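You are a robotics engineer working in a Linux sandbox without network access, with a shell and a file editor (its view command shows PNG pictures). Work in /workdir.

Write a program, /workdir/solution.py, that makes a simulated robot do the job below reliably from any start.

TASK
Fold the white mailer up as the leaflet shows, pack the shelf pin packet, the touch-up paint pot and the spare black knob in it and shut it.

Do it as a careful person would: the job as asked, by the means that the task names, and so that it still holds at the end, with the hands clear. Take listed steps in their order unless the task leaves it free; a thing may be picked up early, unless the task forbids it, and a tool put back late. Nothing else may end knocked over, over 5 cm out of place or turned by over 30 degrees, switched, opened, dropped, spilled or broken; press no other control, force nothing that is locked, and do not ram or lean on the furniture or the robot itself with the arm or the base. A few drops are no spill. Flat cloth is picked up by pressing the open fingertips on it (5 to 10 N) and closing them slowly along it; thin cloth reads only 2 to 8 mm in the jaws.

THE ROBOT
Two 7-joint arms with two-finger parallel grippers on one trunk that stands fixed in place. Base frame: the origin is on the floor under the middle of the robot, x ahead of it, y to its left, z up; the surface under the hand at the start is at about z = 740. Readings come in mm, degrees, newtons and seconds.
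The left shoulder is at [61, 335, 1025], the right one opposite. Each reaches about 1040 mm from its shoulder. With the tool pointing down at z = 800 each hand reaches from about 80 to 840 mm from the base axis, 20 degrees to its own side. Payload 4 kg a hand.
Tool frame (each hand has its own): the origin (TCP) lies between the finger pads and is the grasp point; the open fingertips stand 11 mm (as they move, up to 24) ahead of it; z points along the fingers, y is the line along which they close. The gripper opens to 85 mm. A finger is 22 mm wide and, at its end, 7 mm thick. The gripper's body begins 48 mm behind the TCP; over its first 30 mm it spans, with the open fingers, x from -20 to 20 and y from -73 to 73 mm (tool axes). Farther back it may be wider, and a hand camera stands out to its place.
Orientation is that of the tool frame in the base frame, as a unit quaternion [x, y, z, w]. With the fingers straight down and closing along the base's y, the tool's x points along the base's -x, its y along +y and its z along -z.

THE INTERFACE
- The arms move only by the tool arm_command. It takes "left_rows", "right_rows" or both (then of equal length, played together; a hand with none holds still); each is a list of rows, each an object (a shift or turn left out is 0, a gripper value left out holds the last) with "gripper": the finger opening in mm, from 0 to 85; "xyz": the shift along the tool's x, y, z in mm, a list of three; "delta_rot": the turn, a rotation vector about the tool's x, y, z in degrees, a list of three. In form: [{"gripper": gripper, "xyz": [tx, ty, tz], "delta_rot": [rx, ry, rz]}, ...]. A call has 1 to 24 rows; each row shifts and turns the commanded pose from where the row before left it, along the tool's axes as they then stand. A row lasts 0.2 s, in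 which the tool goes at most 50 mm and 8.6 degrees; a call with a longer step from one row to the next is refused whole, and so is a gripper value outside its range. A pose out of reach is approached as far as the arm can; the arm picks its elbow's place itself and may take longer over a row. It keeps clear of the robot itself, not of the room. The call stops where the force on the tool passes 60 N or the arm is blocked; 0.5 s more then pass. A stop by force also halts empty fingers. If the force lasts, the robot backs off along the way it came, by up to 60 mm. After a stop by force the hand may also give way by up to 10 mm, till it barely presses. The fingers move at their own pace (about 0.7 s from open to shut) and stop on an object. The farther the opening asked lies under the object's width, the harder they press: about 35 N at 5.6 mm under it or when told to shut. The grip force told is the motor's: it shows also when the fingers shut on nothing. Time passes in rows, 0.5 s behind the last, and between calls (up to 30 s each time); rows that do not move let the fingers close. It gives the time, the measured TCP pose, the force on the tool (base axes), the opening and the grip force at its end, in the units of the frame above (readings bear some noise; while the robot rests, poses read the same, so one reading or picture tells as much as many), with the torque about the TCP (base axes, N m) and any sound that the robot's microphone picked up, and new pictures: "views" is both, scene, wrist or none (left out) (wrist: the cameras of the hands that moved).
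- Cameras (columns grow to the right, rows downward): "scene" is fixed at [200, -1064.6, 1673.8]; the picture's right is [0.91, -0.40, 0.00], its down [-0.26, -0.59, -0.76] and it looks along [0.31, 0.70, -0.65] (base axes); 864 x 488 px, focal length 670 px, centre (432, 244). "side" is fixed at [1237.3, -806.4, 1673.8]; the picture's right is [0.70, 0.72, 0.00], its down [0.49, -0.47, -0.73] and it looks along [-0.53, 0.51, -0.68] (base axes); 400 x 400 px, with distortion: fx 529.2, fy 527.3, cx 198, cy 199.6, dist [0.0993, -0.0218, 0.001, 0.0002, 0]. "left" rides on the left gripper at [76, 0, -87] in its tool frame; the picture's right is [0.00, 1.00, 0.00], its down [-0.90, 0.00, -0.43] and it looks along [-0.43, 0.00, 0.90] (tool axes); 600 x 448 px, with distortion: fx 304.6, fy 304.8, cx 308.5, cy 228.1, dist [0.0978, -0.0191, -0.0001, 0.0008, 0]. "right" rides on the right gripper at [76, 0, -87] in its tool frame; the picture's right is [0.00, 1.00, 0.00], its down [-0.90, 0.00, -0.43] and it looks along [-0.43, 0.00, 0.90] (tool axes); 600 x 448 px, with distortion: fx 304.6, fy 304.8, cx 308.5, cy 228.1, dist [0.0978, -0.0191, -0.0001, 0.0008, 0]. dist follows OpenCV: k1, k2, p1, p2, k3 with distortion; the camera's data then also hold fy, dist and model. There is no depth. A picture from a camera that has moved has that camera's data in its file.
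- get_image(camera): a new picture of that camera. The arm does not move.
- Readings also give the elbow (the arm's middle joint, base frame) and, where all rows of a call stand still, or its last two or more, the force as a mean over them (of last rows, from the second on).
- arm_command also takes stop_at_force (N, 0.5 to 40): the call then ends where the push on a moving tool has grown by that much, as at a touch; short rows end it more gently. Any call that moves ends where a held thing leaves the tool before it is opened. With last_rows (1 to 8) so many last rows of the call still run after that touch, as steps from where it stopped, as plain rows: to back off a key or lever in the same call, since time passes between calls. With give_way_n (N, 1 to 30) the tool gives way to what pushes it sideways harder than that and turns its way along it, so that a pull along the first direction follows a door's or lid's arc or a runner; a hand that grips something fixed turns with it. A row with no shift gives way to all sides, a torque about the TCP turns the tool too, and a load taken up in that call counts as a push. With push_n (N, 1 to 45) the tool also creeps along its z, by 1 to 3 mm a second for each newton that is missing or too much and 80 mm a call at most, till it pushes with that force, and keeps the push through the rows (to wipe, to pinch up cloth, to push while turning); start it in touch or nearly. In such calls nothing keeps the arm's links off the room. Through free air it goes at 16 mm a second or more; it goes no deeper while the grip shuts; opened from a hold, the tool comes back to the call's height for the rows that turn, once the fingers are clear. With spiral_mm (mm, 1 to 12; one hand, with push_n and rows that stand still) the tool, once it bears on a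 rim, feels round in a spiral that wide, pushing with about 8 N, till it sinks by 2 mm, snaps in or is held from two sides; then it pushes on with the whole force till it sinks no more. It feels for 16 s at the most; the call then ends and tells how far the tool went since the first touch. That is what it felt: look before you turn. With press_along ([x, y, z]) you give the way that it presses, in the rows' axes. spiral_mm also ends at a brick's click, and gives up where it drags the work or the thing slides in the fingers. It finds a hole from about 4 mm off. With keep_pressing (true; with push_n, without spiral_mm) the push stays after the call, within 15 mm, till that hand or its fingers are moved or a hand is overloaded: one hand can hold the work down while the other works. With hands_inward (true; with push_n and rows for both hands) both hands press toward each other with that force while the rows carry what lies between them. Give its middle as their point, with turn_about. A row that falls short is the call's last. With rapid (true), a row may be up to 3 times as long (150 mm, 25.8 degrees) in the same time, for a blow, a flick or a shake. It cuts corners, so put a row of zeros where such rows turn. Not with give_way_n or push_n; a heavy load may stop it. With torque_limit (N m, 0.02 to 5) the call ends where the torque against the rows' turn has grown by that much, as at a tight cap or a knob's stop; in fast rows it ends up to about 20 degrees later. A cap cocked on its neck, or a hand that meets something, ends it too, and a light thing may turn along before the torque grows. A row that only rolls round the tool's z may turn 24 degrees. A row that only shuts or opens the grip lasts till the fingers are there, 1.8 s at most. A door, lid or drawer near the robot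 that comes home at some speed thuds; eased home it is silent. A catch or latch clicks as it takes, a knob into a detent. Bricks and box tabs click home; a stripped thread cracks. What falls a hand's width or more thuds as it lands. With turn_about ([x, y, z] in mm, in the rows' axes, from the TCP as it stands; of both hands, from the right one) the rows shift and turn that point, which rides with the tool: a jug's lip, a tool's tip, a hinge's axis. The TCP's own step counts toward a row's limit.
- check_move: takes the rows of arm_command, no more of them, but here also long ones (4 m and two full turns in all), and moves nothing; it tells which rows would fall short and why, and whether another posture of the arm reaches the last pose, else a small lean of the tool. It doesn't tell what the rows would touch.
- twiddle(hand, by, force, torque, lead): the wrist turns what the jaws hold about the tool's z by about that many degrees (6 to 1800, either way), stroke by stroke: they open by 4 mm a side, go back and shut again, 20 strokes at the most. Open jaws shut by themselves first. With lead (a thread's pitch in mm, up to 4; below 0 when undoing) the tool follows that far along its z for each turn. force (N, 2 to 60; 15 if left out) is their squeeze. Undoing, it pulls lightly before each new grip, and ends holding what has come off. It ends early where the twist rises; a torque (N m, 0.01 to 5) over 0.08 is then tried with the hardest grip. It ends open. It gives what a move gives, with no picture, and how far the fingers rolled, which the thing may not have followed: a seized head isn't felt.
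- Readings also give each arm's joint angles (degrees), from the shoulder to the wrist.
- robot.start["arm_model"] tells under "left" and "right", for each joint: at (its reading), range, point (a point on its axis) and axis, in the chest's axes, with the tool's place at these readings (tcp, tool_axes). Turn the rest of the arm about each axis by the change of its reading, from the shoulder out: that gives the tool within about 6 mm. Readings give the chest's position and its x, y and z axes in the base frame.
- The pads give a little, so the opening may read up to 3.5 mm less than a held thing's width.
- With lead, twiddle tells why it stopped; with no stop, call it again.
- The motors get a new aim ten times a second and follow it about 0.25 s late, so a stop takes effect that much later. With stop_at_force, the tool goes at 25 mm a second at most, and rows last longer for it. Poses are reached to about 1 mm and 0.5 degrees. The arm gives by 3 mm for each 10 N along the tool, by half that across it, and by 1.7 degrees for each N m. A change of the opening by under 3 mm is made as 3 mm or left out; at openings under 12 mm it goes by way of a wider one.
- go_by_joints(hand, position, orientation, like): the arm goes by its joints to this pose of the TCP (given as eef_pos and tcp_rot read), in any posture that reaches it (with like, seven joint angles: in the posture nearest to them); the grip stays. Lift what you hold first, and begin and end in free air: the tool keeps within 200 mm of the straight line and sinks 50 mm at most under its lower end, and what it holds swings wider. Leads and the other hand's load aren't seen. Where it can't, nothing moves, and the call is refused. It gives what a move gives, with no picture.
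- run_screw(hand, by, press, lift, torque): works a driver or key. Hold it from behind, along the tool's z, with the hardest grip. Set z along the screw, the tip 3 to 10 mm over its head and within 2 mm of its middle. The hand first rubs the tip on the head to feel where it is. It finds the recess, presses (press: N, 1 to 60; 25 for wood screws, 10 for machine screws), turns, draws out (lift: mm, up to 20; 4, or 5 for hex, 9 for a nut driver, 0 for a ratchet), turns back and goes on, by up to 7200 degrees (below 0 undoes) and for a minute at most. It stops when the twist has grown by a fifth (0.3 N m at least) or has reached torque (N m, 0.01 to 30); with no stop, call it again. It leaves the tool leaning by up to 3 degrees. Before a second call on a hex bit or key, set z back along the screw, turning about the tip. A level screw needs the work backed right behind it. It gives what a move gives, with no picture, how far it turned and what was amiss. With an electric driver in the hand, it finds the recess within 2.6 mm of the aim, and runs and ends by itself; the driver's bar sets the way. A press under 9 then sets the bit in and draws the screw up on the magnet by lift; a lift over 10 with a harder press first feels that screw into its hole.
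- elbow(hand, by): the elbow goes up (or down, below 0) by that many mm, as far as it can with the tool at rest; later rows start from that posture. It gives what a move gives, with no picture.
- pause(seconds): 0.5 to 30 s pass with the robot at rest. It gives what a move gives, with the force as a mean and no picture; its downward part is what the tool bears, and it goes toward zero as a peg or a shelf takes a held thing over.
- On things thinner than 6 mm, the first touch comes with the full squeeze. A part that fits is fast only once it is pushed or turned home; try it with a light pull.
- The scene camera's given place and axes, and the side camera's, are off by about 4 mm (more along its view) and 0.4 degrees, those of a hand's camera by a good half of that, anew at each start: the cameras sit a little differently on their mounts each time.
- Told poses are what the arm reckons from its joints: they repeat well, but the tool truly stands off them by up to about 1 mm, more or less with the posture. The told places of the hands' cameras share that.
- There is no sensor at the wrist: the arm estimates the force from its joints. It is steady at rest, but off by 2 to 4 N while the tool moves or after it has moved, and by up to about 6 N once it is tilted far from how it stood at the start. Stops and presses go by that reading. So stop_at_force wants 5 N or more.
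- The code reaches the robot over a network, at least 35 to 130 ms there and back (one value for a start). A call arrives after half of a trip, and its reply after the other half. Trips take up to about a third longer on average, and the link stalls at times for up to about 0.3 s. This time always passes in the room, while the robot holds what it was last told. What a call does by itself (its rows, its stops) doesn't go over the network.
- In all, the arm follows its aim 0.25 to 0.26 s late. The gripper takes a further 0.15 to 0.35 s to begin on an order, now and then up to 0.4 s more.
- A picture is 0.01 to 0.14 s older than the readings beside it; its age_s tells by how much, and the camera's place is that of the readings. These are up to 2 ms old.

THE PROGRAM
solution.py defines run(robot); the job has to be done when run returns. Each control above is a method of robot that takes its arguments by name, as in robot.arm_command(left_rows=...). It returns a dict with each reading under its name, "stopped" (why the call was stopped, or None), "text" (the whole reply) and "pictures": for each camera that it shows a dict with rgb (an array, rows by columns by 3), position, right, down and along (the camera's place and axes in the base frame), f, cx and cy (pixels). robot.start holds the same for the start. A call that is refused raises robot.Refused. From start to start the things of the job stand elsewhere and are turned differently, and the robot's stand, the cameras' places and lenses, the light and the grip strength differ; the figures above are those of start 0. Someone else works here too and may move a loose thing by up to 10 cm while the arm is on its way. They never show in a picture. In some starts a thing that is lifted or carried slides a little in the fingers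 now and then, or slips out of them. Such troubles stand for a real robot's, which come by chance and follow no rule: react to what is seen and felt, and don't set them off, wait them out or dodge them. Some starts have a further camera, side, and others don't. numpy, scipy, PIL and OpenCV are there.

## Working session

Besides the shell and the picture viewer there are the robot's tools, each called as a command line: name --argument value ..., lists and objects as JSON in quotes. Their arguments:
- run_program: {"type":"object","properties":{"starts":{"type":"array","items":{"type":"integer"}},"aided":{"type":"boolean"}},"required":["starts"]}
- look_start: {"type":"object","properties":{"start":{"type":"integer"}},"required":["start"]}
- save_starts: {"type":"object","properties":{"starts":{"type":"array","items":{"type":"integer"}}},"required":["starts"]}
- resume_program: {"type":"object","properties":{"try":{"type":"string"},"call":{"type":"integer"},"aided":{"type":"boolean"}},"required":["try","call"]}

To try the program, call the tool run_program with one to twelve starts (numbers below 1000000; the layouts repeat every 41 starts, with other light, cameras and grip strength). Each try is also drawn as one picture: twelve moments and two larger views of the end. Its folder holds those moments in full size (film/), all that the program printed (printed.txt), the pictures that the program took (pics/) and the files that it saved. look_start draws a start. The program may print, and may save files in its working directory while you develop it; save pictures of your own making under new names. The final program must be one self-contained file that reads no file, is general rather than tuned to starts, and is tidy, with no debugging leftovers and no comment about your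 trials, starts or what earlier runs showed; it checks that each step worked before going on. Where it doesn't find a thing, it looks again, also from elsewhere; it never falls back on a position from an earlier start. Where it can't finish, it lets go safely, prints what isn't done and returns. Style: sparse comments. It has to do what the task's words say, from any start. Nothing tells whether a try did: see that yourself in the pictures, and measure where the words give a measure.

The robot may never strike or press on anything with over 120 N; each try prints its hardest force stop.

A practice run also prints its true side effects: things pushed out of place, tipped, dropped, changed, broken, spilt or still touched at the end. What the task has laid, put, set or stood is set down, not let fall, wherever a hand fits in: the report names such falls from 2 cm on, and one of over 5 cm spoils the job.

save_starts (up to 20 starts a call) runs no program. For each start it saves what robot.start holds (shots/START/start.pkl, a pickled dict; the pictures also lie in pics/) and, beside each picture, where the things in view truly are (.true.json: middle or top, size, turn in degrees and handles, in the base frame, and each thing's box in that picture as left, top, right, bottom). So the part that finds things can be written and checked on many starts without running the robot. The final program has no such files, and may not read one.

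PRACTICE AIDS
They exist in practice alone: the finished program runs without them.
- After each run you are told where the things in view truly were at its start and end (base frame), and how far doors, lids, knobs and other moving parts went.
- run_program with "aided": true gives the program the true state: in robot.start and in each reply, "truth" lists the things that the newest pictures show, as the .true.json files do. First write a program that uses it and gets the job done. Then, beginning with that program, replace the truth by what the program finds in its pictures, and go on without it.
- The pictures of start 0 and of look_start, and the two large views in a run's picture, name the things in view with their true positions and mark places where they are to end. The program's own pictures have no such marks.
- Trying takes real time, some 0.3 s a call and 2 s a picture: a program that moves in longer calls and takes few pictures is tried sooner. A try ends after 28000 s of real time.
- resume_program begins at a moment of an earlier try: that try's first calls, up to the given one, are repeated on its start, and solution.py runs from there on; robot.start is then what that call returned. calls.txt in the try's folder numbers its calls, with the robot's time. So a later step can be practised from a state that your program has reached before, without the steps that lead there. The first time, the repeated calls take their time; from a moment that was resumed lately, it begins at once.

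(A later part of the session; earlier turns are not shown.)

View /workdir/tmp/m.png

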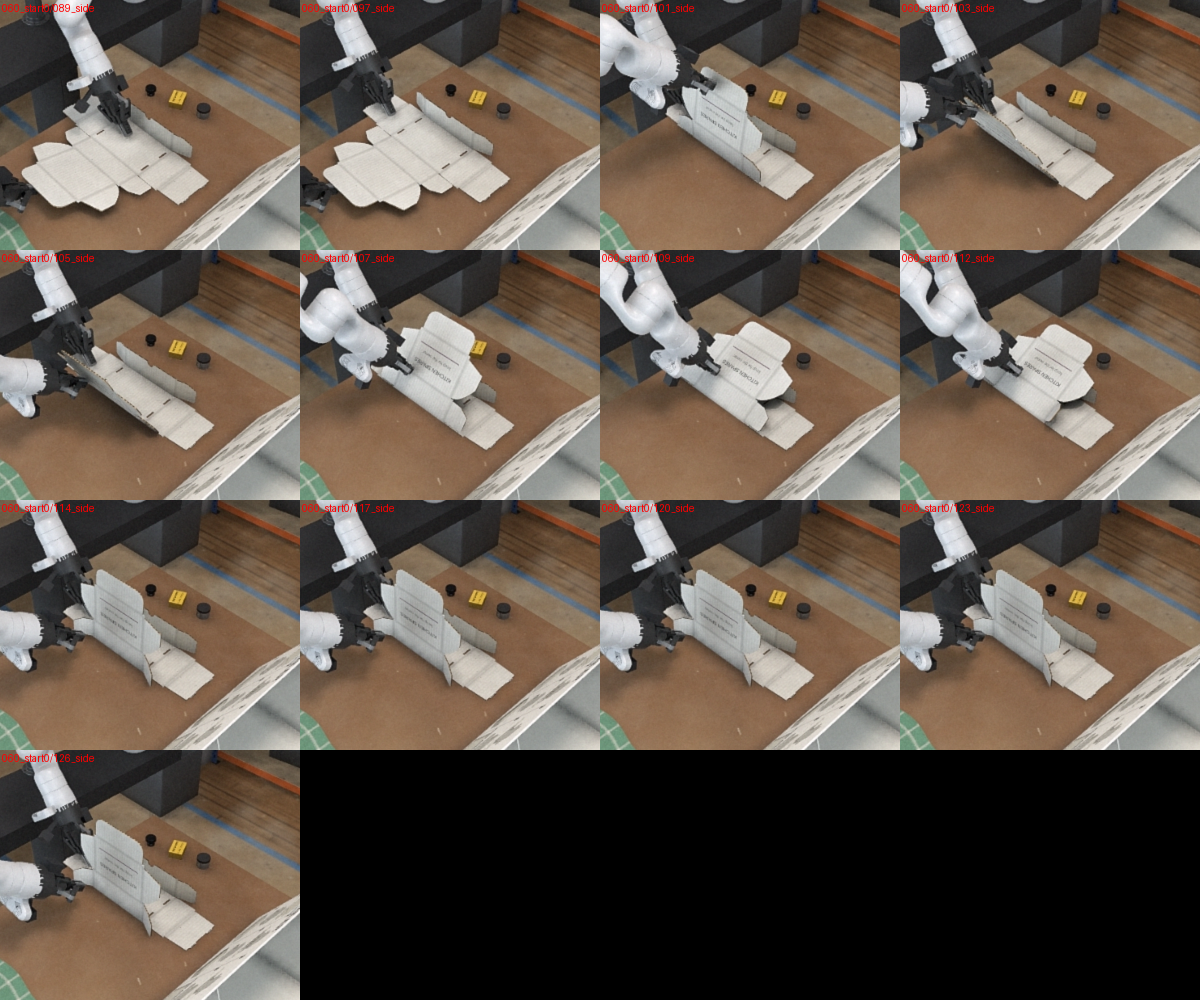

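```bash
cd /workdir && ls && wc -l src/*.py dev.py && cat src/a_geom.py src/b_arms.py
```

```text
L
M
P
R
__pycache__
dev.py
g.py
geo.py
kin.py
lib.py
maps.py
mont.py
pics
pv.py
rect.py
runs
shots
solution.py
src
start0
tab.py
tab2.py
tmp
  105 src/a_geom.py
  148 src/b_arms.py
   87 src/c_view.py
  166 src/d_mailer.py
  118 src/e_things.py
   64 src/f_route.py
  118 src/g_bench.py
  272 src/h_fold.py
  146 src/i_pack.py
   61 src/j_shut.py
   52 src/k_job.py
   92 dev.py
 1429 total
import math
import re
from functools import partial

import cv2
import numpy as np
from scipy import ndimage, optimize
from scipy.spatial.transform import Rotation

HANDS = ('left', 'right')
EX, EY, UP = np.eye(3)
TABLE = 740


class Failed(Exception):
    pass


def vec(*a):
    return np.array(a, float)


def sind(a):
    return np.sin(np.radians(a))


def cosd(a):
    return np.cos(np.radians(a))


def wrap(a):
    return (a + 180) % 360 - 180


def turn(axis, degrees):
    return Rotation.from_rotvec(np.radians(degrees) * np.asarray(axis, float)).as_matrix()


def heading(a):
    return vec(cosd(a), sind(a), 0)


def bearing_of(way):
    return math.degrees(math.atan2(way[1], way[0]))


def aim(camera, toward=0, lean=0):
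    """Hand attitude: the bearing of its camera, and a lean of its body toward a bearing."""
    return vec(camera, -lean * sind(toward), lean * cosd(toward))


def matrix(att):
    upright = np.column_stack([heading(att[0]), heading(att[0] - 90), -UP])
    return turn([att[1], att[2], 0], 1) @ upright


def attitude(R):
    axis = np.cross(UP, -R[:, 2])
    size = np.linalg.norm(axis)
    tilt = axis / max(size, 1e-9) * math.degrees(math.atan2(size, -R[2, 2]))
    x = turn(tilt, -1) @ R[:, 0]
    return vec(bearing_of(x), tilt[0], tilt[1])


def turned(att, *turns):
    R = matrix(att)
    for axis, degrees in turns:
        R = turn(axis, degrees) @ R
    return attitude(R)


TCP = vec(0, 0, 0)
TIP = vec(0, 0, 24)


class Spot:
    """A point of the hand (tool frame) at a place, with an attitude and an opening."""

    def __init__(self, at, att, point=TIP, grip=None):
        self.at, self.att = np.asarray(at, float), np.asarray(att, float)
        self.point, self.grip = np.asarray(point, float), grip

    def moved(self, by, grip=None):
        return Spot(self.at + by, self.att, self.point, self.grip if grip is None else grip)

    def place_of(self, point):
        return self.at + (point - self.point) @ matrix(self.att).T


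class Frame:
    """An upright frame on the table."""

    def __init__(self, x, y, z, yaw):
        self.origin, self.yaw = vec(x, y, z), yaw
        self.axes = turn(UP, yaw)

    def out(self, p):
        return np.asarray(p, float) @ self.axes.T + self.origin

    def into(self, p):
        return (np.asarray(p, float) - self.origin) @ self.axes

    def spot(self, at, att, point=TIP, grip=None):
        tilt = self.axes[:2, :2] @ att[1:]
        return Spot(self.out(at), vec(att[0] + self.yaw, *tilt), point, grip)


SIDE = {'left': 1, 'right': -1}
OTHER = {'left': 'right', 'right': 'left'}
SHOULDER = {hand: vec(61, 335 * side, 1025) for hand, side in SIDE.items()}
REACH = 700
SHUT = 4


def sole(att):
    """How far the lowest corner of the shut fingertips lies under their middle."""
    R = matrix(att)
    return 11 * abs(R[2, 0]) + 9.5 * abs(R[2, 1])


def fingertip(opening):
    """How far the fingertips stand ahead of the TCP."""
    return math.sqrt(57.5 ** 2 - (opening / 2 - 5.7) ** 2) - 33


def stretch(hand, spot):
    """From the shoulder to the wrist."""
    return spot.at + matrix(spot.att) @ (vec(0, 0, -310) - spot.point) - SHOULDER[hand]


def reachable(hand, spot):
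    """A spot in free air, drawn toward the shoulder as far as the arm needs."""
    arm = stretch(hand, spot)
    excess = 1 - math.sqrt(max(REACH ** 2 - arm[2] ** 2, 0)) / max(np.hypot(*arm[:2]), 1)
    return spot.moved(-max(excess, 0) * vec(*arm[:2], 0))


def unwound(hand, att):
    """The same attitude with its roll inside the range of that wrist."""
    least = 135 * SIDE[hand]
    return vec((att[0] - least) % 360 + least, att[1], att[2])


class Arms:
    """Turns spots into rows and keeps track of what each hand was told."""

    def __init__(self, robot):
        self.robot, self.now, self.clicks = robot, robot.start, 0
        self.pos, self.att = {}, {}
        for hand in HANDS:
            self.adopt(hand)

    def measured(self, hand):
        return np.array(self.now[hand + '_eef_pos']), Rotation.from_quat(self.now[hand + '_tcp_rot']).as_matrix()

    def adopt(self, hand):
        self.pos[hand], R = self.measured(hand)
        self.att[hand] = unwound(hand, attitude(R))

    def told(self, hand, point=TIP):
        return self.pos[hand] + matrix(self.att[hand]) @ point

    def where(self, hand, point=TIP):
        p, R = self.measured(hand)
        return p + R @ point

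    def force(self, hand):
        return np.array(self.now[hand + '_force'])

    def width(self, hand):
        return self.now[hand + '_gripper_width']

    def shifted(self, hand, by, grip=None):
        return Spot(self.pos[hand] + by, self.att[hand], TCP, grip)

    def path(self, hand, spots, step, swing):
        p, att, poses = self.pos[hand], self.att[hand], []
        for s in spots:
            a0, a1, p0 = att, unwound(hand, s.att), p + matrix(att) @ s.point
            angle = abs(a1[0] - a0[0]) + np.linalg.norm(a1[1:] - a0[1:])
            way = np.linalg.norm(s.at - p0) + np.radians(angle) * np.linalg.norm(s.point)
            n = max(1, math.ceil(way / step - 1e-6), math.ceil(angle / swing - 1e-6))
            for t in np.arange(1, n + 1) / n:
                att = a0 + t * (a1 - a0)
                p = p0 + t * (s.at - p0) - matrix(att) @ s.point
                poses.append((p, att, s.grip))
        return poses

    def rows(self, hand, poses):
        p, R, rows = self.pos[hand], matrix(self.att[hand]), []
        for q, att, grip in poses:
            Q = matrix(att)
            rows.append({'xyz': (R.T @ (q - p)).tolist(),
                         'delta_rot': np.degrees(Rotation.from_matrix(R.T @ Q).as_rotvec()).tolist()})
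            if grip is not None:
                rows[-1]['gripper'] = float(grip)
            p, R = q, Q
        return rows

    def move(self, ways, step=40, swing=8, carrying=False, **options):
        """ways: spots by hand. Returns True where a touch that was asked for ended the move."""
        paths = {h: self.path(h, spots, step, swing) for h, spots in ways.items()}
        for _ in range(30):
            if not any(paths.values()):
                return False
            n = min(24, max(map(len, paths.values())))
            parts = {h: (p + p[-1:] * n)[:n] for h, p in paths.items() if p}
            before = {h: (self.pos[h], self.att[h], None) for h in HANDS}
            self.note(self.robot.arm_command(**{h + '_rows': self.rows(h, p) for h, p in parts.items()}, **options))
            text = self.now['text']
            if self.now['stopped']:
                for h in HANDS:
                    self.adopt(h)
                row = re.search(r'stopped in row (\d+).*left the tool', text)
                if not row and 'stop_at_force' in options:
                    return True
                if not row or carrying:
                    raise Failed(self.now['stopped'])
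                # Card that was only being pushed counted as held: go on, with the other hand's press restored.
                for h in HANDS:
                    rest = paths[h][min(int(row[1]), len(paths[h])) - 1:] if paths.get(h) else [before[h]]
                    paths[h] = self.rejoin(h, rest)
                continue
            for h, part in parts.items():
                self.pos[h], self.att[h] = part[-1][:2]
                paths[h] = paths[h][n:]
                if f'{h} hand out of reach' in text:
                    self.adopt(h)
                    if np.linalg.norm(self.pos[h] - part[-1][0]) > 15:
                        raise Failed(f'out of reach of the {h} hand')
                    paths[h] = paths[h] and self.rejoin(h, paths[h])
        raise Failed('a move did not end')

    def rejoin(self, hand, poses):
        p, att, grip = poses[0]
        return self.path(hand, [Spot(p, att, TCP, grip)], 6, 4) + poses[1:]

    def note(self, reply):
        self.now = reply
        self.clicks += sum(sounds.count('click') for sounds in re.findall(r'heard: (.*)', reply['text']))

    def wait(self, seconds):
        self.note(self.robot.pause(seconds=seconds))

    def press(self, hand, force):
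        self.note(self.robot.arm_command(**{hand + '_rows': [{'xyz': [0, 0, 0]}] * 8}, push_n=force))
        self.back_off(hand)

    def back_off(self, *hands):
        """After a press by force the aim lies at an unknown depth, so the hands rise and are read anew."""
        self.move({hand: [self.shifted(hand, 36 * UP)] for hand in hands}, step=6)
        for hand in hands:
            self.adopt(hand)
```

```bash
cd /workdir && cat src/g_bench.py src/h_fold.py
```

```text
PARK = {'left': vec(400, 400, 1060), 'right': vec(400, -540, 1060)}
POSTURE = [-19, 16, -45, 86, 11, 82, -26]


class Bench:
    """What is known of the table, and the moves that find it out."""

    def __init__(self, robot):
        self.robot, self.arms = robot, Arms(robot)
        self.error = {hand: np.zeros(6) for hand in HANDS}
        self.box, self.table, self.things, self.packed = None, None, {}, set()
        self.folds = dict.fromkeys(PANELS, 0)

    def go(self, hand, *spots, **options):
        return self.arms.move({hand: list(spots)}, **options)

    def lift(self, hand, by=50):
        self.go(hand, self.arms.shifted(hand, UP * 15), step=5)
        self.go(hand, reachable(hand, self.arms.shifted(hand, UP * by)))

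    def mailer(self):
        return slabs(self.box, self.folds)

    def travel(self, ways):
        """Each hand goes to its spot over the top of everything."""
        clear = max([TABLE + 50] + [slab[:, 2].max() for slab in self.mailer()]) + 45 if self.box else TABLE + 280
        routes = {}
        for hand, spot in ways.items():
            start, end = self.arms.told(hand), spot.place_of(TIP)
            over = [Spot([*start[:2], max(start[2], clear)], self.arms.att[hand]),
                    Spot([*end[:2], max(end[2], clear)], spot.att, grip=spot.grip)]
            routes[hand] = [reachable(hand, s) for s in over] + [spot]
        self.arms.move(routes)

    def park(self, *hands):
        away = [hand for hand in hands if np.linalg.norm(self.arms.pos[hand] - PARK[hand]) > 10]
        self.travel({hand: Spot(PARK[hand], aim(0), TCP) for hand in away})

    def settle_arms(self):
        """Both arms take the elbow-up posture from which all later moves start."""
        waiting = ['right', 'left', 'right', 'left']
        while waiting:
            hand = waiting.pop(0)
            try:
                self.arms.note(self.robot.go_by_joints(hand=hand, position=PARK[hand].tolist(),
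                                                       orientation=[1, 0, 0, 0], like=POSTURE))
                waiting = [h for h in waiting if h != hand]
            except self.robot.Refused:
                self.go(hand, Spot(PARK[hand], self.arms.att[hand], TCP))
            self.arms.adopt(hand)

    def view(self, hand):
        self.arms.wait(0.5)
        return View(hand, self.robot.get_image(camera=hand)['pictures'][hand], self.arms, self.error)

    def look(self, hand, target, bearing=None, height=400):
        if bearing is None:
            bearing = bearing_of(target[:2] - SHOULDER[hand][:2])
        eye = vec(*target[:2], TABLE + height) - 0.18 * height * heading(bearing)
        self.travel({hand: reachable(hand, Spot(eye, aim(bearing, bearing + 180, 20), CAMERA, SHUT))})
        return self.view(hand)

    def look_round(self, looks):
        views = []
        for hand, x, y, bearing in looks:
            self.park(OTHER[hand])
            views.append(self.look(hand, vec(x, y), bearing, 450))
        return views

    def survey(self):
        """Finds the flat mailer and the things, and trues the hand cameras on the mailer's outline."""
        views = []
        for looks in ([('right', 650, -330, -15), ('right', 560, -200, 85), ('left', 560, -40, -100), ('left', 680, 40, 0)],
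                      [('left', 480, 150, 20), ('left', 760, 170, -20), ('right', 480, -250, 30), ('right', 760, -150, 20)]):
            views += self.look_round(looks)
            box = search_mailer(views, {}, vec(560, -150, TABLE), 300, range(0, 360, 4))
            box, _, share = fit_mailer(views, box, {}, calibrate=True)
            if share > 0.7:
                self.box = box
                self.table = Table(views, self.mailer())
                self.things = find_things(views, list(SOLIDS), self.mailer(), self.table)
                if len(self.things) == len(SOLIDS):
                    return
        if not self.box:
            raise Failed('the mailer was not found')

    def read_mailer(self, views, panels=(), radius=120, swing=40):
        """Updates the mailer's place and the folds of the named panels. Returns whether the views bear them out."""
        box, folds = self.box, dict(self.folds)
        for _ in range(2):
            for name in panels:
                folds[name] = gauge(views, box, {**folds, name: self.folds[name]}, name)
            last, box = box, search_mailer(views, folds, box.origin, radius, box.yaw + np.arange(-swing, swing + 1, 4))
            box, folds, share = fit_mailer(views, box, folds)
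            if not panels or np.linalg.norm(box.origin - last.origin) < 6:
                break
        if share > 0.6:
            self.box, self.folds = box, folds
        return share > 0.6

    def aside(self, hand):
        return Spot([430, self.box.origin[1] + 400 * SIDE[hand], TABLE + 280], aim(0, 90 * SIDE[hand], 10), grip=SHUT)

    def inspect(self, hand, *panels, at=(0, 0), height=400, held=False):
        """One hand looks at the mailer, from other sides too where that is not enough."""
        if not held:
            self.travel({OTHER[hand]: self.aside(OTHER[hand])})
        views = [self.look(hand, self.box.out([*at, 0]), 0, height)]
        if self.read_mailer(views, panels):
            return views
        ahead = bearing_of(self.box.origin - SHOULDER[hand])
        for swing in (35, -35):
            views.append(self.look(hand, self.box.origin, ahead + swing, 450))
            if self.read_mailer(views, panels, 240, 180):
                return views
        raise Failed('the mailer was not found again')


class Fold(Bench):
    """The folds, in the mailer's frame: X to its right, Y toward the lid."""
    held = None

    def router(self):
        return Router(self.table, self.things, self.folds)

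    def flat_wishes(self, *zones):
        near = self.table.near
        return (near + 165, near + 180, 625), (-260, -130, 40), zones

    def stroke(self, router, frames, ends):
        """Fingertip spots that drag the mailer by two of its points through as many of the frames as they can."""
        start, table, pivot = self.box, self.table, (ends[0] + ends[1]) / 2
        stroke = []
        for frame in [start] + frames:
            # The card slips under the fingers, so they go farther than it has to.
            middle = start.out(pivot) + (frame.out(pivot) - start.out(pivot)) / 0.8
            tips = middle + (ends - pivot) @ turn(UP, start.yaw + (frame.yaw - start.yaw) / 0.68).T
            if abs(wrap(bearing_of(tips[0] - tips[1]) - 90)) > 52 or np.linalg.norm(tips - start.out(ends), axis=1).max() > 150:
                break
            atts = [aim(90 * SIDE[hand], 120 * SIDE[hand], 24) for hand in HANDS]
            spots = {hand: Spot(tip + UP * sole(att), att, grip=SHUT) for hand, tip, att in zip(HANDS, tips, atts)}
            if (min(table.at(table.inside, tips)) < 18 or min(table.at(table.cloth, tips)) < 12
                    or min(table.at(table.standing, tips)) < 70 or max(table.at(router.solid, tips)) > 0
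                    or any(np.linalg.norm(stretch(hand, spot)) > REACH for hand, spot in spots.items())):
                break
            stroke.append(spots)
        return stroke

    def drag(self, router, frames):
        """Two fingertips drag the flat mailer. They press near panel corners, where it turns most easily."""
        points = [vec(*p, 3) for p in whole((72, -88), (76, -46), (76, 46), (62, 112), (60, 205), (104, -76), (104, 76), (135, 0))]
        pairs = [np.array([p, q]) for p in points for q in points if 155 < np.linalg.norm(p - q) < 300]
        pairs.sort(key=lambda ends: np.linalg.norm(ends.mean(0) - 50 * EY) - 0.5 * np.linalg.norm(ends[0] - ends[1]))
        stroke = max((self.stroke(router, frames, ends) for ends in pairs), key=len)
        if len(stroke) < 2:
            raise Failed('there is no room to drag the mailer')
        self.travel({hand: stroke[0][hand].moved(15 * UP) for hand in HANDS})
        self.arms.move({hand: [stroke[0][hand].moved(-5 * UP)] for hand in HANDS}, step=6)
        self.arms.move({hand: [spots[hand].moved(-5 * UP) for spots in stroke[:1] * 4 + stroke] for hand in HANDS},
                       step=12, push_n=14)
        self.arms.back_off(*HANDS)

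    def lay_out(self):
        """Drags the flat mailer till its lid points to the right and its front edge is free."""
        wishes = self.flat_wishes((patch(-8, 68, -158, -100), 3, 0.3), (patch(-20, 60, 265, 322), 3, 0.03))
        for strokes in range(14):
            router = self.router()
            if abs(wrap(self.box.yaw - 180)) < 7 and router.gain(self.box, 180, *wishes) < 40 + 10 * strokes:
                return
            self.drag(router, router.way(self.box, 180, *wishes))
            self.inspect('right', at=(0, 60))
        raise Failed('the flat mailer could not be turned')

    def touch(self, x, y, z, att):
        """The lowest corner of the shut fingertips at this height."""
        return self.box.spot([x, y, z + sole(att)], att, grip=SHUT)

    def hold_down(self, hand, x, y, att, deep=9):
        self.go(hand, self.touch(x, y, 70, att), self.touch(x, y, 25, att))
        self.go(hand, self.touch(x, y, 3 - deep, att), step=5)

    def scoop(self, hand, x, edge):
        """One finger lifts the edge by friction, the other steps under it. The camera faces the lid."""
        S, out = self.box.spot, np.sign(edge)
        first, second = vec(-11 * out, 23.75, 22.5), vec(-11 * out, -23.75, 22.5)

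        def att(yaw, roll, lean):
            return turned(aim(90 - out * yaw), (EY, -roll), (EX, -out * lean))

        def at(outward, z, dx=23.75):
            return [x + dx, edge + out * outward, z]

        level = att(5, 0, 0)
        self.go(hand, S(at(10, 80), level, first, 40), S(at(10, 12), level, first))
        self.go(hand, S(at(10, -1.5), level, first), S(at(-6, -1.5), level, first), S(at(-7, 15), level, first),
                S(at(-8, 32), level, first), S(at(-8, 32), att(5, 12, 0), first), S(at(-7, 32), att(5, 12, 45), first),
                S(at(-5, 32), att(-8, 12, 45), first), S(at(-14, 18, -23.75), att(-8, 0, 45), second),
                S(at(-14, 18, -23.75), att(0, 0, 45), second), step=4, swing=5)
        self.go(hand, *[S(at(inward, z, 0), att(0, 0, lean), vec(-11 * out, 0, 24), SHUT)
                        for inward, z, lean in ((-14, 18, 45), (-29, 31, 55))], step=4, swing=2)

    def wall_spot(self, out, x, angle, radius, lean):
        """The fingertip's upper edge on the outer face of the front (-1) or back (1) wall."""
        return self.box.spot([x, out * (56.5 + radius * cosd(angle) + 1.5 * sind(angle)),
                              1.5 + radius * sind(angle) - 1.5 * cosd(angle)],
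                             aim(90, 90 * out, lean), vec(-11 * out, 0, 24))

    def push_wall(self, hand, out, x, angles, radius, leans, step=10):
        leans = np.interp(angles, [90, 140], leans)
        self.go(hand, *[self.wall_spot(out, x, a, radius, lean) for a, lean in zip(angles, leans)], step=step)

    def front_wall(self):
        """Creases are bent well past upright and held there, as the card springs back."""
        if self.folds['front'] < 30:
            self.lay_out()
        S = self.box.spot
        self.travel({'left': S([30, -135, 150], aim(90), grip=40), 'right': S([30, 170, 150], aim(90), grip=SHUT)})
        self.hold_down('right', 30, 170, aim(90))
        self.scoop('left', 30, -114.8)
        # The card would slip off the finger if let go, so the holder slides to the base in touch with it.
        self.go('right', self.touch(30, 170, 1, aim(90)), step=3)
        self.go('right', *[self.touch(30, y, z, aim(90, 90, lean)) for y, z, lean in ((100, 1.5, 35), (55, 3, 35), (3, 7, 35))], step=8)
        self.go('right', self.touch(30, 3, -8, aim(90, 90, 35)), step=3)
        self.box = Frame(*self.box.out([0, -4, 0]), self.box.yaw)
        self.push_wall('left', -1, 30, np.linspace(45, 151, 15), 47, (50, 30))
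        self.folds.update({'front': 88, ('ear', 1, -1): -16, ('ear', -1, -1): -16})
        self.arms.wait(9)
        self.push_wall('left', -1, 30, np.linspace(142, 55, 9), 47, (45, 30), step=15)
        self.arms.move({h: [self.arms.shifted(h, UP * 15), self.arms.shifted(h, UP * 110)] for h in HANDS}, step=15)

    def back_wall(self):
        wishes = self.flat_wishes((patch(-20, 60, 265, 322), 3, 1))
        if self.folds['back'] < 30 and self.router().gain(self.box, 180, *wishes) > 60:
            self.take_front_wall('left')
            self.slide('left', self.router().way(self.box, 180, *wishes))
            self.let_go('left')
            self.inspect('right', at=(0, 110))
        S, leaning = self.box.spot, aim(90, 0, 38)
        self.travel({'left': S([20, -15, 110], leaning, grip=SHUT), 'right': S([20, 290, 120], aim(90), grip=40)})
        self.hold_down('left', 20, -15, leaning, 13)
        self.scoop('right', 20, 278)
        self.go('left', self.touch(20, -15, -1, leaning), step=3)
        self.go('left', self.touch(20, -15, 14, leaning), step=0.75)
        self.go('left', self.arms.shifted('left', UP * 30))
        self.hold_down('left', 140, 0, leaning, 15)
        self.folds.update({'back': 87, ('ear', 1, 1): -14, ('ear', -1, 1): -14})
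        self.push_wall('right', 1, 20, np.linspace(15, 100, 18), 202, (48, 48), step=20)
        self.push_wall('right', 1, 20, np.linspace(95, 68, 6), 202, (52, 52), step=20)
        self.push_wall('right', 1, 50, np.linspace(68, 158, 13), 80, (52, 32), step=14)
        self.arms.wait(20)
        self.push_wall('right', 1, 50, np.linspace(150, 60, 10), 80, (52, 32), step=20)
        self.go('right', self.wall_spot(1, 50, 40, 170, 40))
        self.lift('left', 120)

    def wall_grip(self, hand, box, back=0, roll=0, grip=None):
        """Hand astride the front wall, leaning to its own side; roll raises the other side of the mailer."""
        side = SIDE[hand]
        rolled, pivot = turn(EY, side * roll), vec(side * 150, 0, 0)
        att = turned(aim(90 + 90 * side, 90 - 90 * side, 35), (EY, side * roll))
        at = vec(side * (42 + back * sind(35)), -56.5, 32.5 + back * cosd(35))
        return box.spot(pivot + rolled @ (at - pivot), att, TIP, grip)

    def pinch(self, hand, spot):
        self.go(hand, spot.moved(0, grip=0))
        if not 0.8 < self.arms.width(hand) < 7:
            raise Failed('the card is not between the fingers')

    def take_front_wall(self, hand):
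        self.travel({hand: self.wall_grip(hand, self.box, back=130, grip=30)})
        self.go(hand, self.wall_grip(hand, self.box, back=40))
        self.go(hand, self.wall_grip(hand, self.box), step=10)
        self.pinch(hand, self.wall_grip(hand, self.box))
        self.held = self.box

    def slide(self, hand, frames):
        way = [self.wall_grip(hand, frame).moved(1.5 * UP) for frame in frames]
        self.box = self.held = frames[-1]
        self.go(hand, *way, self.wall_grip(hand, self.held), step=20, swing=5, carrying=True)

    def let_go(self, hand):
        self.go(hand, self.wall_grip(hand, self.held, grip=24))
        self.go(hand, *[self.wall_grip(hand, self.held, back) for back in (50, 150)], step=20)

    def flap_spot(self, hinge, angle, clear=0):
        """Fingertip on the outer face of an ear or wing folded by angle about its upright hinge."""
        side, end = np.sign(hinge[:2])
        along = vec(side * cosd(angle), -end * sind(angle), 0)
        normal = vec(side * sind(angle), end * cosd(angle), 0)
        bearing = 90 - 90 * side + side * end * np.interp(angle, [30, 150], [20, -20])
        att = aim(bearing, bearing, 42)
        R = matrix(att)
        reach = 11 * abs(R[:, 0] @ normal) + 9.5 * abs(R[:, 1] @ normal)
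        return self.box.spot(hinge + 34 * along + (1.5 + reach + clear) * normal, att, grip=SHUT)

    def fold_flap(self, hand, name, hinge, most):
        outward = self.box.axes @ vec(SIDE[hand], 0, 0)
        start = self.flap_spot(hinge, -10, 30)
        self.travel({hand: start.moved(50 * outward + 100 * UP)})
        self.go(hand, start.moved(20 * outward))
        self.go(hand, self.flap_spot(hinge, -10, 15), *[self.flap_spot(hinge, a) for a in np.linspace(0, most, 13)], step=10)
        self.folds[name] = 95
        self.arms.wait(7)
        self.go(hand, *[self.flap_spot(hinge, a) for a in np.linspace(145, 70, 6)], step=12)
        self.go(hand, self.arms.shifted(hand, 80 * outward + 60 * UP))

    def roll_in(self, hand):
        """Raises the side wall and rolls its inner half over the ears."""
        side, holder = SIDE[hand], OTHER[hand]

        def at(outward, z, lean, grip=SHUT):
            point = vec(0, side * (grip / 2 + 3.75), fingertip(grip))
            return self.box.spot([side * outward, 0, z], aim(270, 90 - 90 * side, lean), point, grip)

        def rising(a, grip):
            return at(88.3 + 106 * cosd(a) + 6 * sind(a), 1.5 + 106 * sind(a) - 6 * cosd(a), 45, grip)

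        def rolling(a):
            return at(85 - 45 * sind(a) + 6 * cosd(a), 60 + 45 * cosd(a) + 3 * sind(a), np.interp(a, [20, 110], [45, 5]), 52)

        self.travel({hand: at(245, 110, 45)})
        self.go(holder, *[self.wall_grip(holder, self.held, roll=r) for r in (2, 4, 6, 8)], carrying=True)
        self.go(hand, at(240, 22, 45))
        self.go(hand, at(192, 22, 45), step=10)
        self.go(holder, self.wall_grip(holder, self.held), step=5, swing=2)
        self.go(hand, *[rising(a, SHUT) for a in range(20, 61, 8)], *[rising(60, 52)] * 3,
                *[rising(a, 52) for a in range(68, 101, 8)], *[rolling(a) for a in range(30, 121, 10)], step=10)
        self.go(hand, *[self.box.spot([side * (93 - grip / 2), 0, z], aim(270), grip=grip)
                        for grip, z in ((44, 29), (36, 23), (28, 18), (20, 16))], step=3, swing=2)

    def lock_wall(self, hand):
        """Squeezes the doubled wall and presses on its top till both tabs have clicked."""
        def at(y, z, grip=None):
            return self.box.spot([SIDE[hand] * 85, y, z], aim(270), grip=grip)

        clicks = self.arms.clicks
        for y in (0, 25, -25):
            self.go(hand, at(0, 16), step=10)
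            self.go(hand, at(0, 16, 0))
            self.go(hand, at(0, 16, 24))
            self.go(hand, at(0, 80), step=20)
            self.go(hand, at(y, 80, SHUT), at(y, 80), at(y, 80), at(y, 80))
            self.go(hand, at(y, 57), step=3)
            self.arms.press(hand, 24)
            if self.arms.clicks >= clicks + 2:
                break
            self.go(hand, *[at(0, 80, 30)] * 4)

    def side(self, hand):
        """Ears and wall of one side, while the other hand holds the front wall."""
        side, holder, near = SIDE[hand], OTHER[hand], self.table.near
        zones = [(patch(side * 200, side * 265, -30, 30), 3, 0), (patch(side * 85, side * 165, -130, 130), 2, 0),
                 (patch(side * 100, side * 320, -190, 60), 0.15, 0), (patch(side * -40, side * -85, -95, -50), 2, 0)]
        self.travel({hand: self.aside(hand)})
        self.take_front_wall(holder)
        self.slide(holder, self.router().way(self.box, 90, (near + 90, near + 110, 545), (-330, -180, -20), zones))
        ears = [('ear', side, end) for end in (-1, 1)]
        for tries in range(4):
            self.inspect(hand, *ears, at=(side * 150, 0), held=True)
            if np.linalg.norm(self.box.origin - self.held.origin) > 15 or abs(wrap(self.box.yaw - self.held.yaw)) > 8:
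                raise Failed('the mailer slipped')
            flat = [ear for ear in ears if self.folds[ear] < 50]
            if not flat:
                break
            if tries == 3:
                raise Failed('an ear would not stay in')
            for ear in flat:
                self.fold_flap(hand, ear, vec(side * 85, ear[2] * 58, 18), 165 if ear[2] > 0 else 160)
        self.roll_in(hand)
        self.folds.update({name: 90 for name in ears + [(part, side) for part in SIDE_WALL]})
        self.lock_wall(hand)
        self.let_go(holder)

    def lid_grip(self, hand, back=0, grip=None):
        """Hand astride the upright lid and its tuck flap, leaning to its own side."""
        side = SIDE[hand]
        return self.box.spot([side * (40 + back * sind(35)), 57.5, 163 + back * cosd(35)],
                             aim(90 + 90 * side, 90 - 90 * side, 35), TIP, grip)

    def wing(self, hand):
        holder, name = OTHER[hand], ('wing', SIDE[hand])
        self.travel({hand: self.aside(hand)})
        self.travel({holder: self.lid_grip(holder, 130, 50)})
        self.go(holder, self.lid_grip(holder, 90))
        self.go(holder, self.lid_grip(holder), step=15)
        self.pinch(holder, self.lid_grip(holder))
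        self.fold_flap(hand, name, vec(SIDE[hand] * 77, 57.5, 128), 165)
        self.go(holder, self.lid_grip(holder, grip=30))
        self.go(holder, self.lid_grip(holder, 90), self.lid_grip(holder, 150), step=20)
```

```bash
cd /workdir && cat dev.py; cat solution.py; cat L R M
```

```text
import glob,pickle
for f in sorted(glob.glob('/workdir/src/[a-z]_*.py')): exec(compile(open(f).read(),f,'exec'),globals())
np.set_printoptions(suppress=True,linewidth=200,precision=1)
_log=[]
def print(*a):
    if not _log: _log.append(open('log.txt','w'))
    _log[0].write(' '.join(str(x) for x in a)+'\n'); _log[0].flush()
SKIP=('time:','left_','right_','chest ','left joints','right joints','stops so far','truth')
import traceback
def caller(): return '/'.join([f.name for f in traceback.extract_stack() if '/src/' in f.filename and f.name not in('go','move','note','<lambda>')][-2:])
class Spy:
    def __init__(s,r): s._r=r; s.start=r.start; s.Refused=r.Refused; s.n=0; s.T={}
    def __getattr__(s,k):
        f=getattr(s._r,k)
        def g(*a,**kw):
            r=f(*a,**kw); s.n+=1
            if k=='get_image':
                t=r.get('truth'); t=t['things'] if isinstance(t,dict) else t
                for x in t or []: s.T[x['name']]=x
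            elif k!='check_move':
                ex=[l[:130].replace('the held thing left the tool; the commanded pose is now the measured one','left tool').replace(' hand out of reach, approached as far as the arm can',' REACH') for l in r['text'].split('\n') if l and not l.startswith(SKIP)]
                if ex and not (kw.get('stop_at_force') and r['stopped']) and not(len(ex)==1 and 'left tool' in ex[0]): print('   note #%d'%s.n,caller(),ex)
            return r
        return g
SHORT={'right':'R','left':'L','front':'f','back':'b','ear':'e','outer':'o','inner':'i','wall':'w','top':'t','lid':'lid','wing':'wing','tuck':'tuck','flap':''}
def state(T): return ' '.join(f"{''.join(SHORT[w] for w in n.split()[2:])}={t['now']:.0f}" for n,t in sorted(T.items()) if 'now' in t and abs(t['now'])>1.5)
def truth(robot,cams=('scene','side'),tag=''):
    for c in cams:
        try: robot.get_image(camera=c)
        except robot.Refused: continue
    m=robot.T.get('white mailer',{}); print('#%d'%robot.n,tag,'box',m.get('centre'),m.get('yaw'),m.get('tilt') or '',state(robot.T))
def show(A,B,tag='',point=TIP,j=False):
    print('   ',tag,*[f"{h[0]} {B.into(A.where(h,point))} F{A.force(h)@B.axes} w{A.width(h):.0f}"+(f" j{np.round(A.now[h+'_joint angles']).astype(int)}" if j else '') for h in HANDS])
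_move=Arms.move
def _m(self,ways,*a,**k):
    r=_move(self,ways,*a,**k)
    for h in ways:
        e=self.where(h)-self.told(h); F=np.linalg.norm(self.force(h))
        if np.linalg.norm(e)>4.5 and F<5 or F>32: print('   lag #%d'%self.robot.n,caller(),h,e,round(F),np.round(self.now[h+'_joint angles']).astype(int))
    return r
Arms.move=_m
_fit=fit_mailer; LAST={}
def fit_mailer(*a,**k):
    r=_fit(*a,**k); LAST['share']=r[2]; return r
def nm(k): return k if isinstance(k,str) else k[0][0]+''.join('-+'[int(v>0)] for v in k[1:])
def dump(self):
    pickle.dump({k:v for k,v in self.__dict__.items() if k not in('robot','arms')},open('state_%03d.pkl'%self.robot.n,'wb'))
def restore(J,f): J.__dict__.update(pickle.load(open(f,'rb')))
def report(self,tag,panels=()):
    m=self.robot.T.get('white mailer'); B=self.box
    print('#%d'%self.robot.n,tag,f"{B.origin[0]:.0f},{B.origin[1]:.0f},{wrap(B.yaw):.0f} q{LAST['share']:.2f}",*[f'{nm(k)}={self.folds[k]:.0f}' for k in panels],
          *(['| err',vec(*(B.origin[:2]-m['centre'][:2]),wrap(B.yaw-m['yaw'])),state(self.robot.T)] if m else []))
    dump(self)
_read=Bench.read_mailer
def _r(self,views,panels=(),*a,**k):
    keep(self,views,panels)
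    r=_read(self,views,panels,*a,**k); report(self,caller().split('/')[0]+('' if r else ' NOT FOUND'),panels); return r
Bench.read_mailer=_r; KEEP=0
_sv=Bench.survey
def _s(self):
    _sv(self); report(self,'survey near %d'%self.table.near); print('   ',{n:f.origin[:2].round() for n,f in self.things.items()})
Bench.survey=_s
TN={'front':'front wall','back':'back wall','lid':'lid','tuck':'tuck flap'}
for _s,_n in((1,'right'),(-1,'left')):
    TN.update({('outer',_s):_n+' outer wall',('top',_s):_n+' wall top',('inner',_s):_n+' inner wall',('wing',_s):_n+' lid wing',('ear',_s,-1):_n+' front ear',('ear',_s,1):_n+' back ear'})
def true_folds(T): return {k:T['white mailer '+n]['now'] for k,n in TN.items() if 'white mailer '+n in T}
def oracle():
    def _o(self,views,panels=(),*a,**k):
        R=self.robot; R.get_image(camera='scene'); T=R.T; m=T['white mailer']
        keep(self,views,panels)
        self.box=Frame(*m['centre'][:2],TABLE,m['yaw']); self.folds.update({k:v for k,v in true_folds(T).items() if k in panels or k=='back'})
        print('#%d'%R.n,caller().split('/')[0],m['centre'][:2],m['yaw'],state(T)); dump(self)
        return True
    Bench.read_mailer=_o
def keep(self,views,panels):
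    import copy
    V=[copy.copy(v) for v in views]
    for v in V: v.rgb=v.rgb.astype(np.float16); v.pale=None
    pickle.dump(dict(views=V,box=self.box,folds=dict(self.folds),panels=panels,T=dict(self.robot.T),table=self.table,things=self.things,packed=self.packed),open('read_%03d.pkl'%self.robot.n,'wb'))
def drive(robot,first=0,state=None,last=99,tries=None):
    robot=Spy(robot); J=Job(robot)
    try:
        if state: restore(J,'/workdir/runs/'+state+'.pkl'); robot.n=int(state[-3:])
        else: J.settle_arms(); J.survey()
        for k,(what,action,check) in enumerate(J.steps()):
            if first<=k<=last:
                if tries==1:
                    action()
                    if not check(): print('CHECK FAILED',k,what); return
                else: J.achieve(action,check)
        J.park(*HANDS); print('DONE',robot.n)
    except Exception: print(traceback.format_exc()[-600:])
import sys; sys.path.insert(0,'/workdir')
from dev import *
from dev import print
def run(robot):
    robot=Spy(robot); self=J=Job(robot); restore(J,'/workdir/runs/056_start0/state_058.pkl'); A=J.arms
    def s(tag):
        robot.get_image(camera='side'); T=robot.T; B=J.box
        print(tag,A.now['time'],A.force('right')@B.axes,'base',B.into(T['white mailer']['centre']),T['white mailer']['yaw'],state(T))
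    try:
        wishes = self.flat_wishes((patch(-20, 60, 265, 322), 3, 1))
        if self.router().gain(self.box, 180, *wishes) > 60:
            self.take_front_wall('left')
            self.slide('left', self.router().way(self.box, 180, *wishes))
            self.let_go('left'); print('slid',self.box.origin)
        S, leaning = self.box.spot, aim(90, 0, 38)
        self.travel({'left': S([20, -15, 110], leaning, grip=SHUT), 'right': S([20, 290, 120], aim(90), grip=40)})
        self.hold_down('left', 20, -15, leaning, 13)
        self.scoop('right', 20, 278); s('scooped')
        self.go('left', self.touch(20, -15, -1, leaning), step=3)
        self.go('left', self.touch(20, -15, 14, leaning), step=0.75)
        self.go('left', self.arms.shifted('left', UP * 30))
        self.hold_down('left', 140, 0, leaning, 15); s('held')
        self.push_wall('right', 1, 20, np.linspace(15, 100, 18), 202, (48, 48), step=20); s(100)
        self.push_wall('right', 1, 20, np.linspace(95, 68, 6), 202, (52, 52), step=20); s(68)
        self.push_wall('right', 1, 50, [68], 80, (52, 32), step=14); s('low')
        self.push_wall('right', 1, 50, np.linspace(68, 128, 9), 80, (52, 32), step=14); s(128)
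        self.push_wall('right', 1, 50, np.linspace(135, 158, 4), 80, (52, 32), step=14); s(158)
        self.arms.wait(20); s('waited')
        self.push_wall('right', 1, 50, np.linspace(150, 60, 10), 80, (52, 32), step=20); s('off')
        for k in range(4): A.wait(30); s('wait')
    except Exception: print(traceback.format_exc()[-900:])
#!/bin/bash
cat $(ls -d /workdir/runs/* | tail -${1:-1} | head -1)/log.txt
#!/bin/sh
cd /workdir; PYTHONPATH=/workdir:$PYTHONPATH exec python "$@"
#!/usr/bin/env python
import sys,glob,os
from PIL import Image,ImageDraw
a=sys.argv[1:]; cols=3; sc=0.6; crop=None
while a and a[0].startswith('-') and a[0][1].isalpha():
    if a[0]=='-c': cols=int(a[1])
    if a[0]=='-s': sc=float(a[1])
    if a[0]=='-b': crop=tuple(map(int,a[1].split(',')))
    a=a[2:]
fs=[]
for p in a: fs+=sorted(glob.glob(p))
ims=[Image.open(f).convert('RGB') for f in fs]
if crop: ims=[i.crop(crop) for i in ims]
ims=[i.resize((int(i.width*sc),int(i.height*sc)),Image.LANCZOS) for i in ims]
w=max(i.width for i in ims);h=max(i.height for i in ims)
M=Image.new('RGB',(w*min(cols,len(ims)),h*((len(ims)+cols-1)//cols)))
for k,(i,f) in enumerate(zip(ims,fs)):
    ImageDraw.Draw(i).text((2,2),f.replace('runs/','').replace('pics/','')[:-4],fill=(255,0,0)); M.paste(i,(k%cols*w,k//cols*h))
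M.save('/workdir/tmp/m.png'); print(len(ims),M.size)
```

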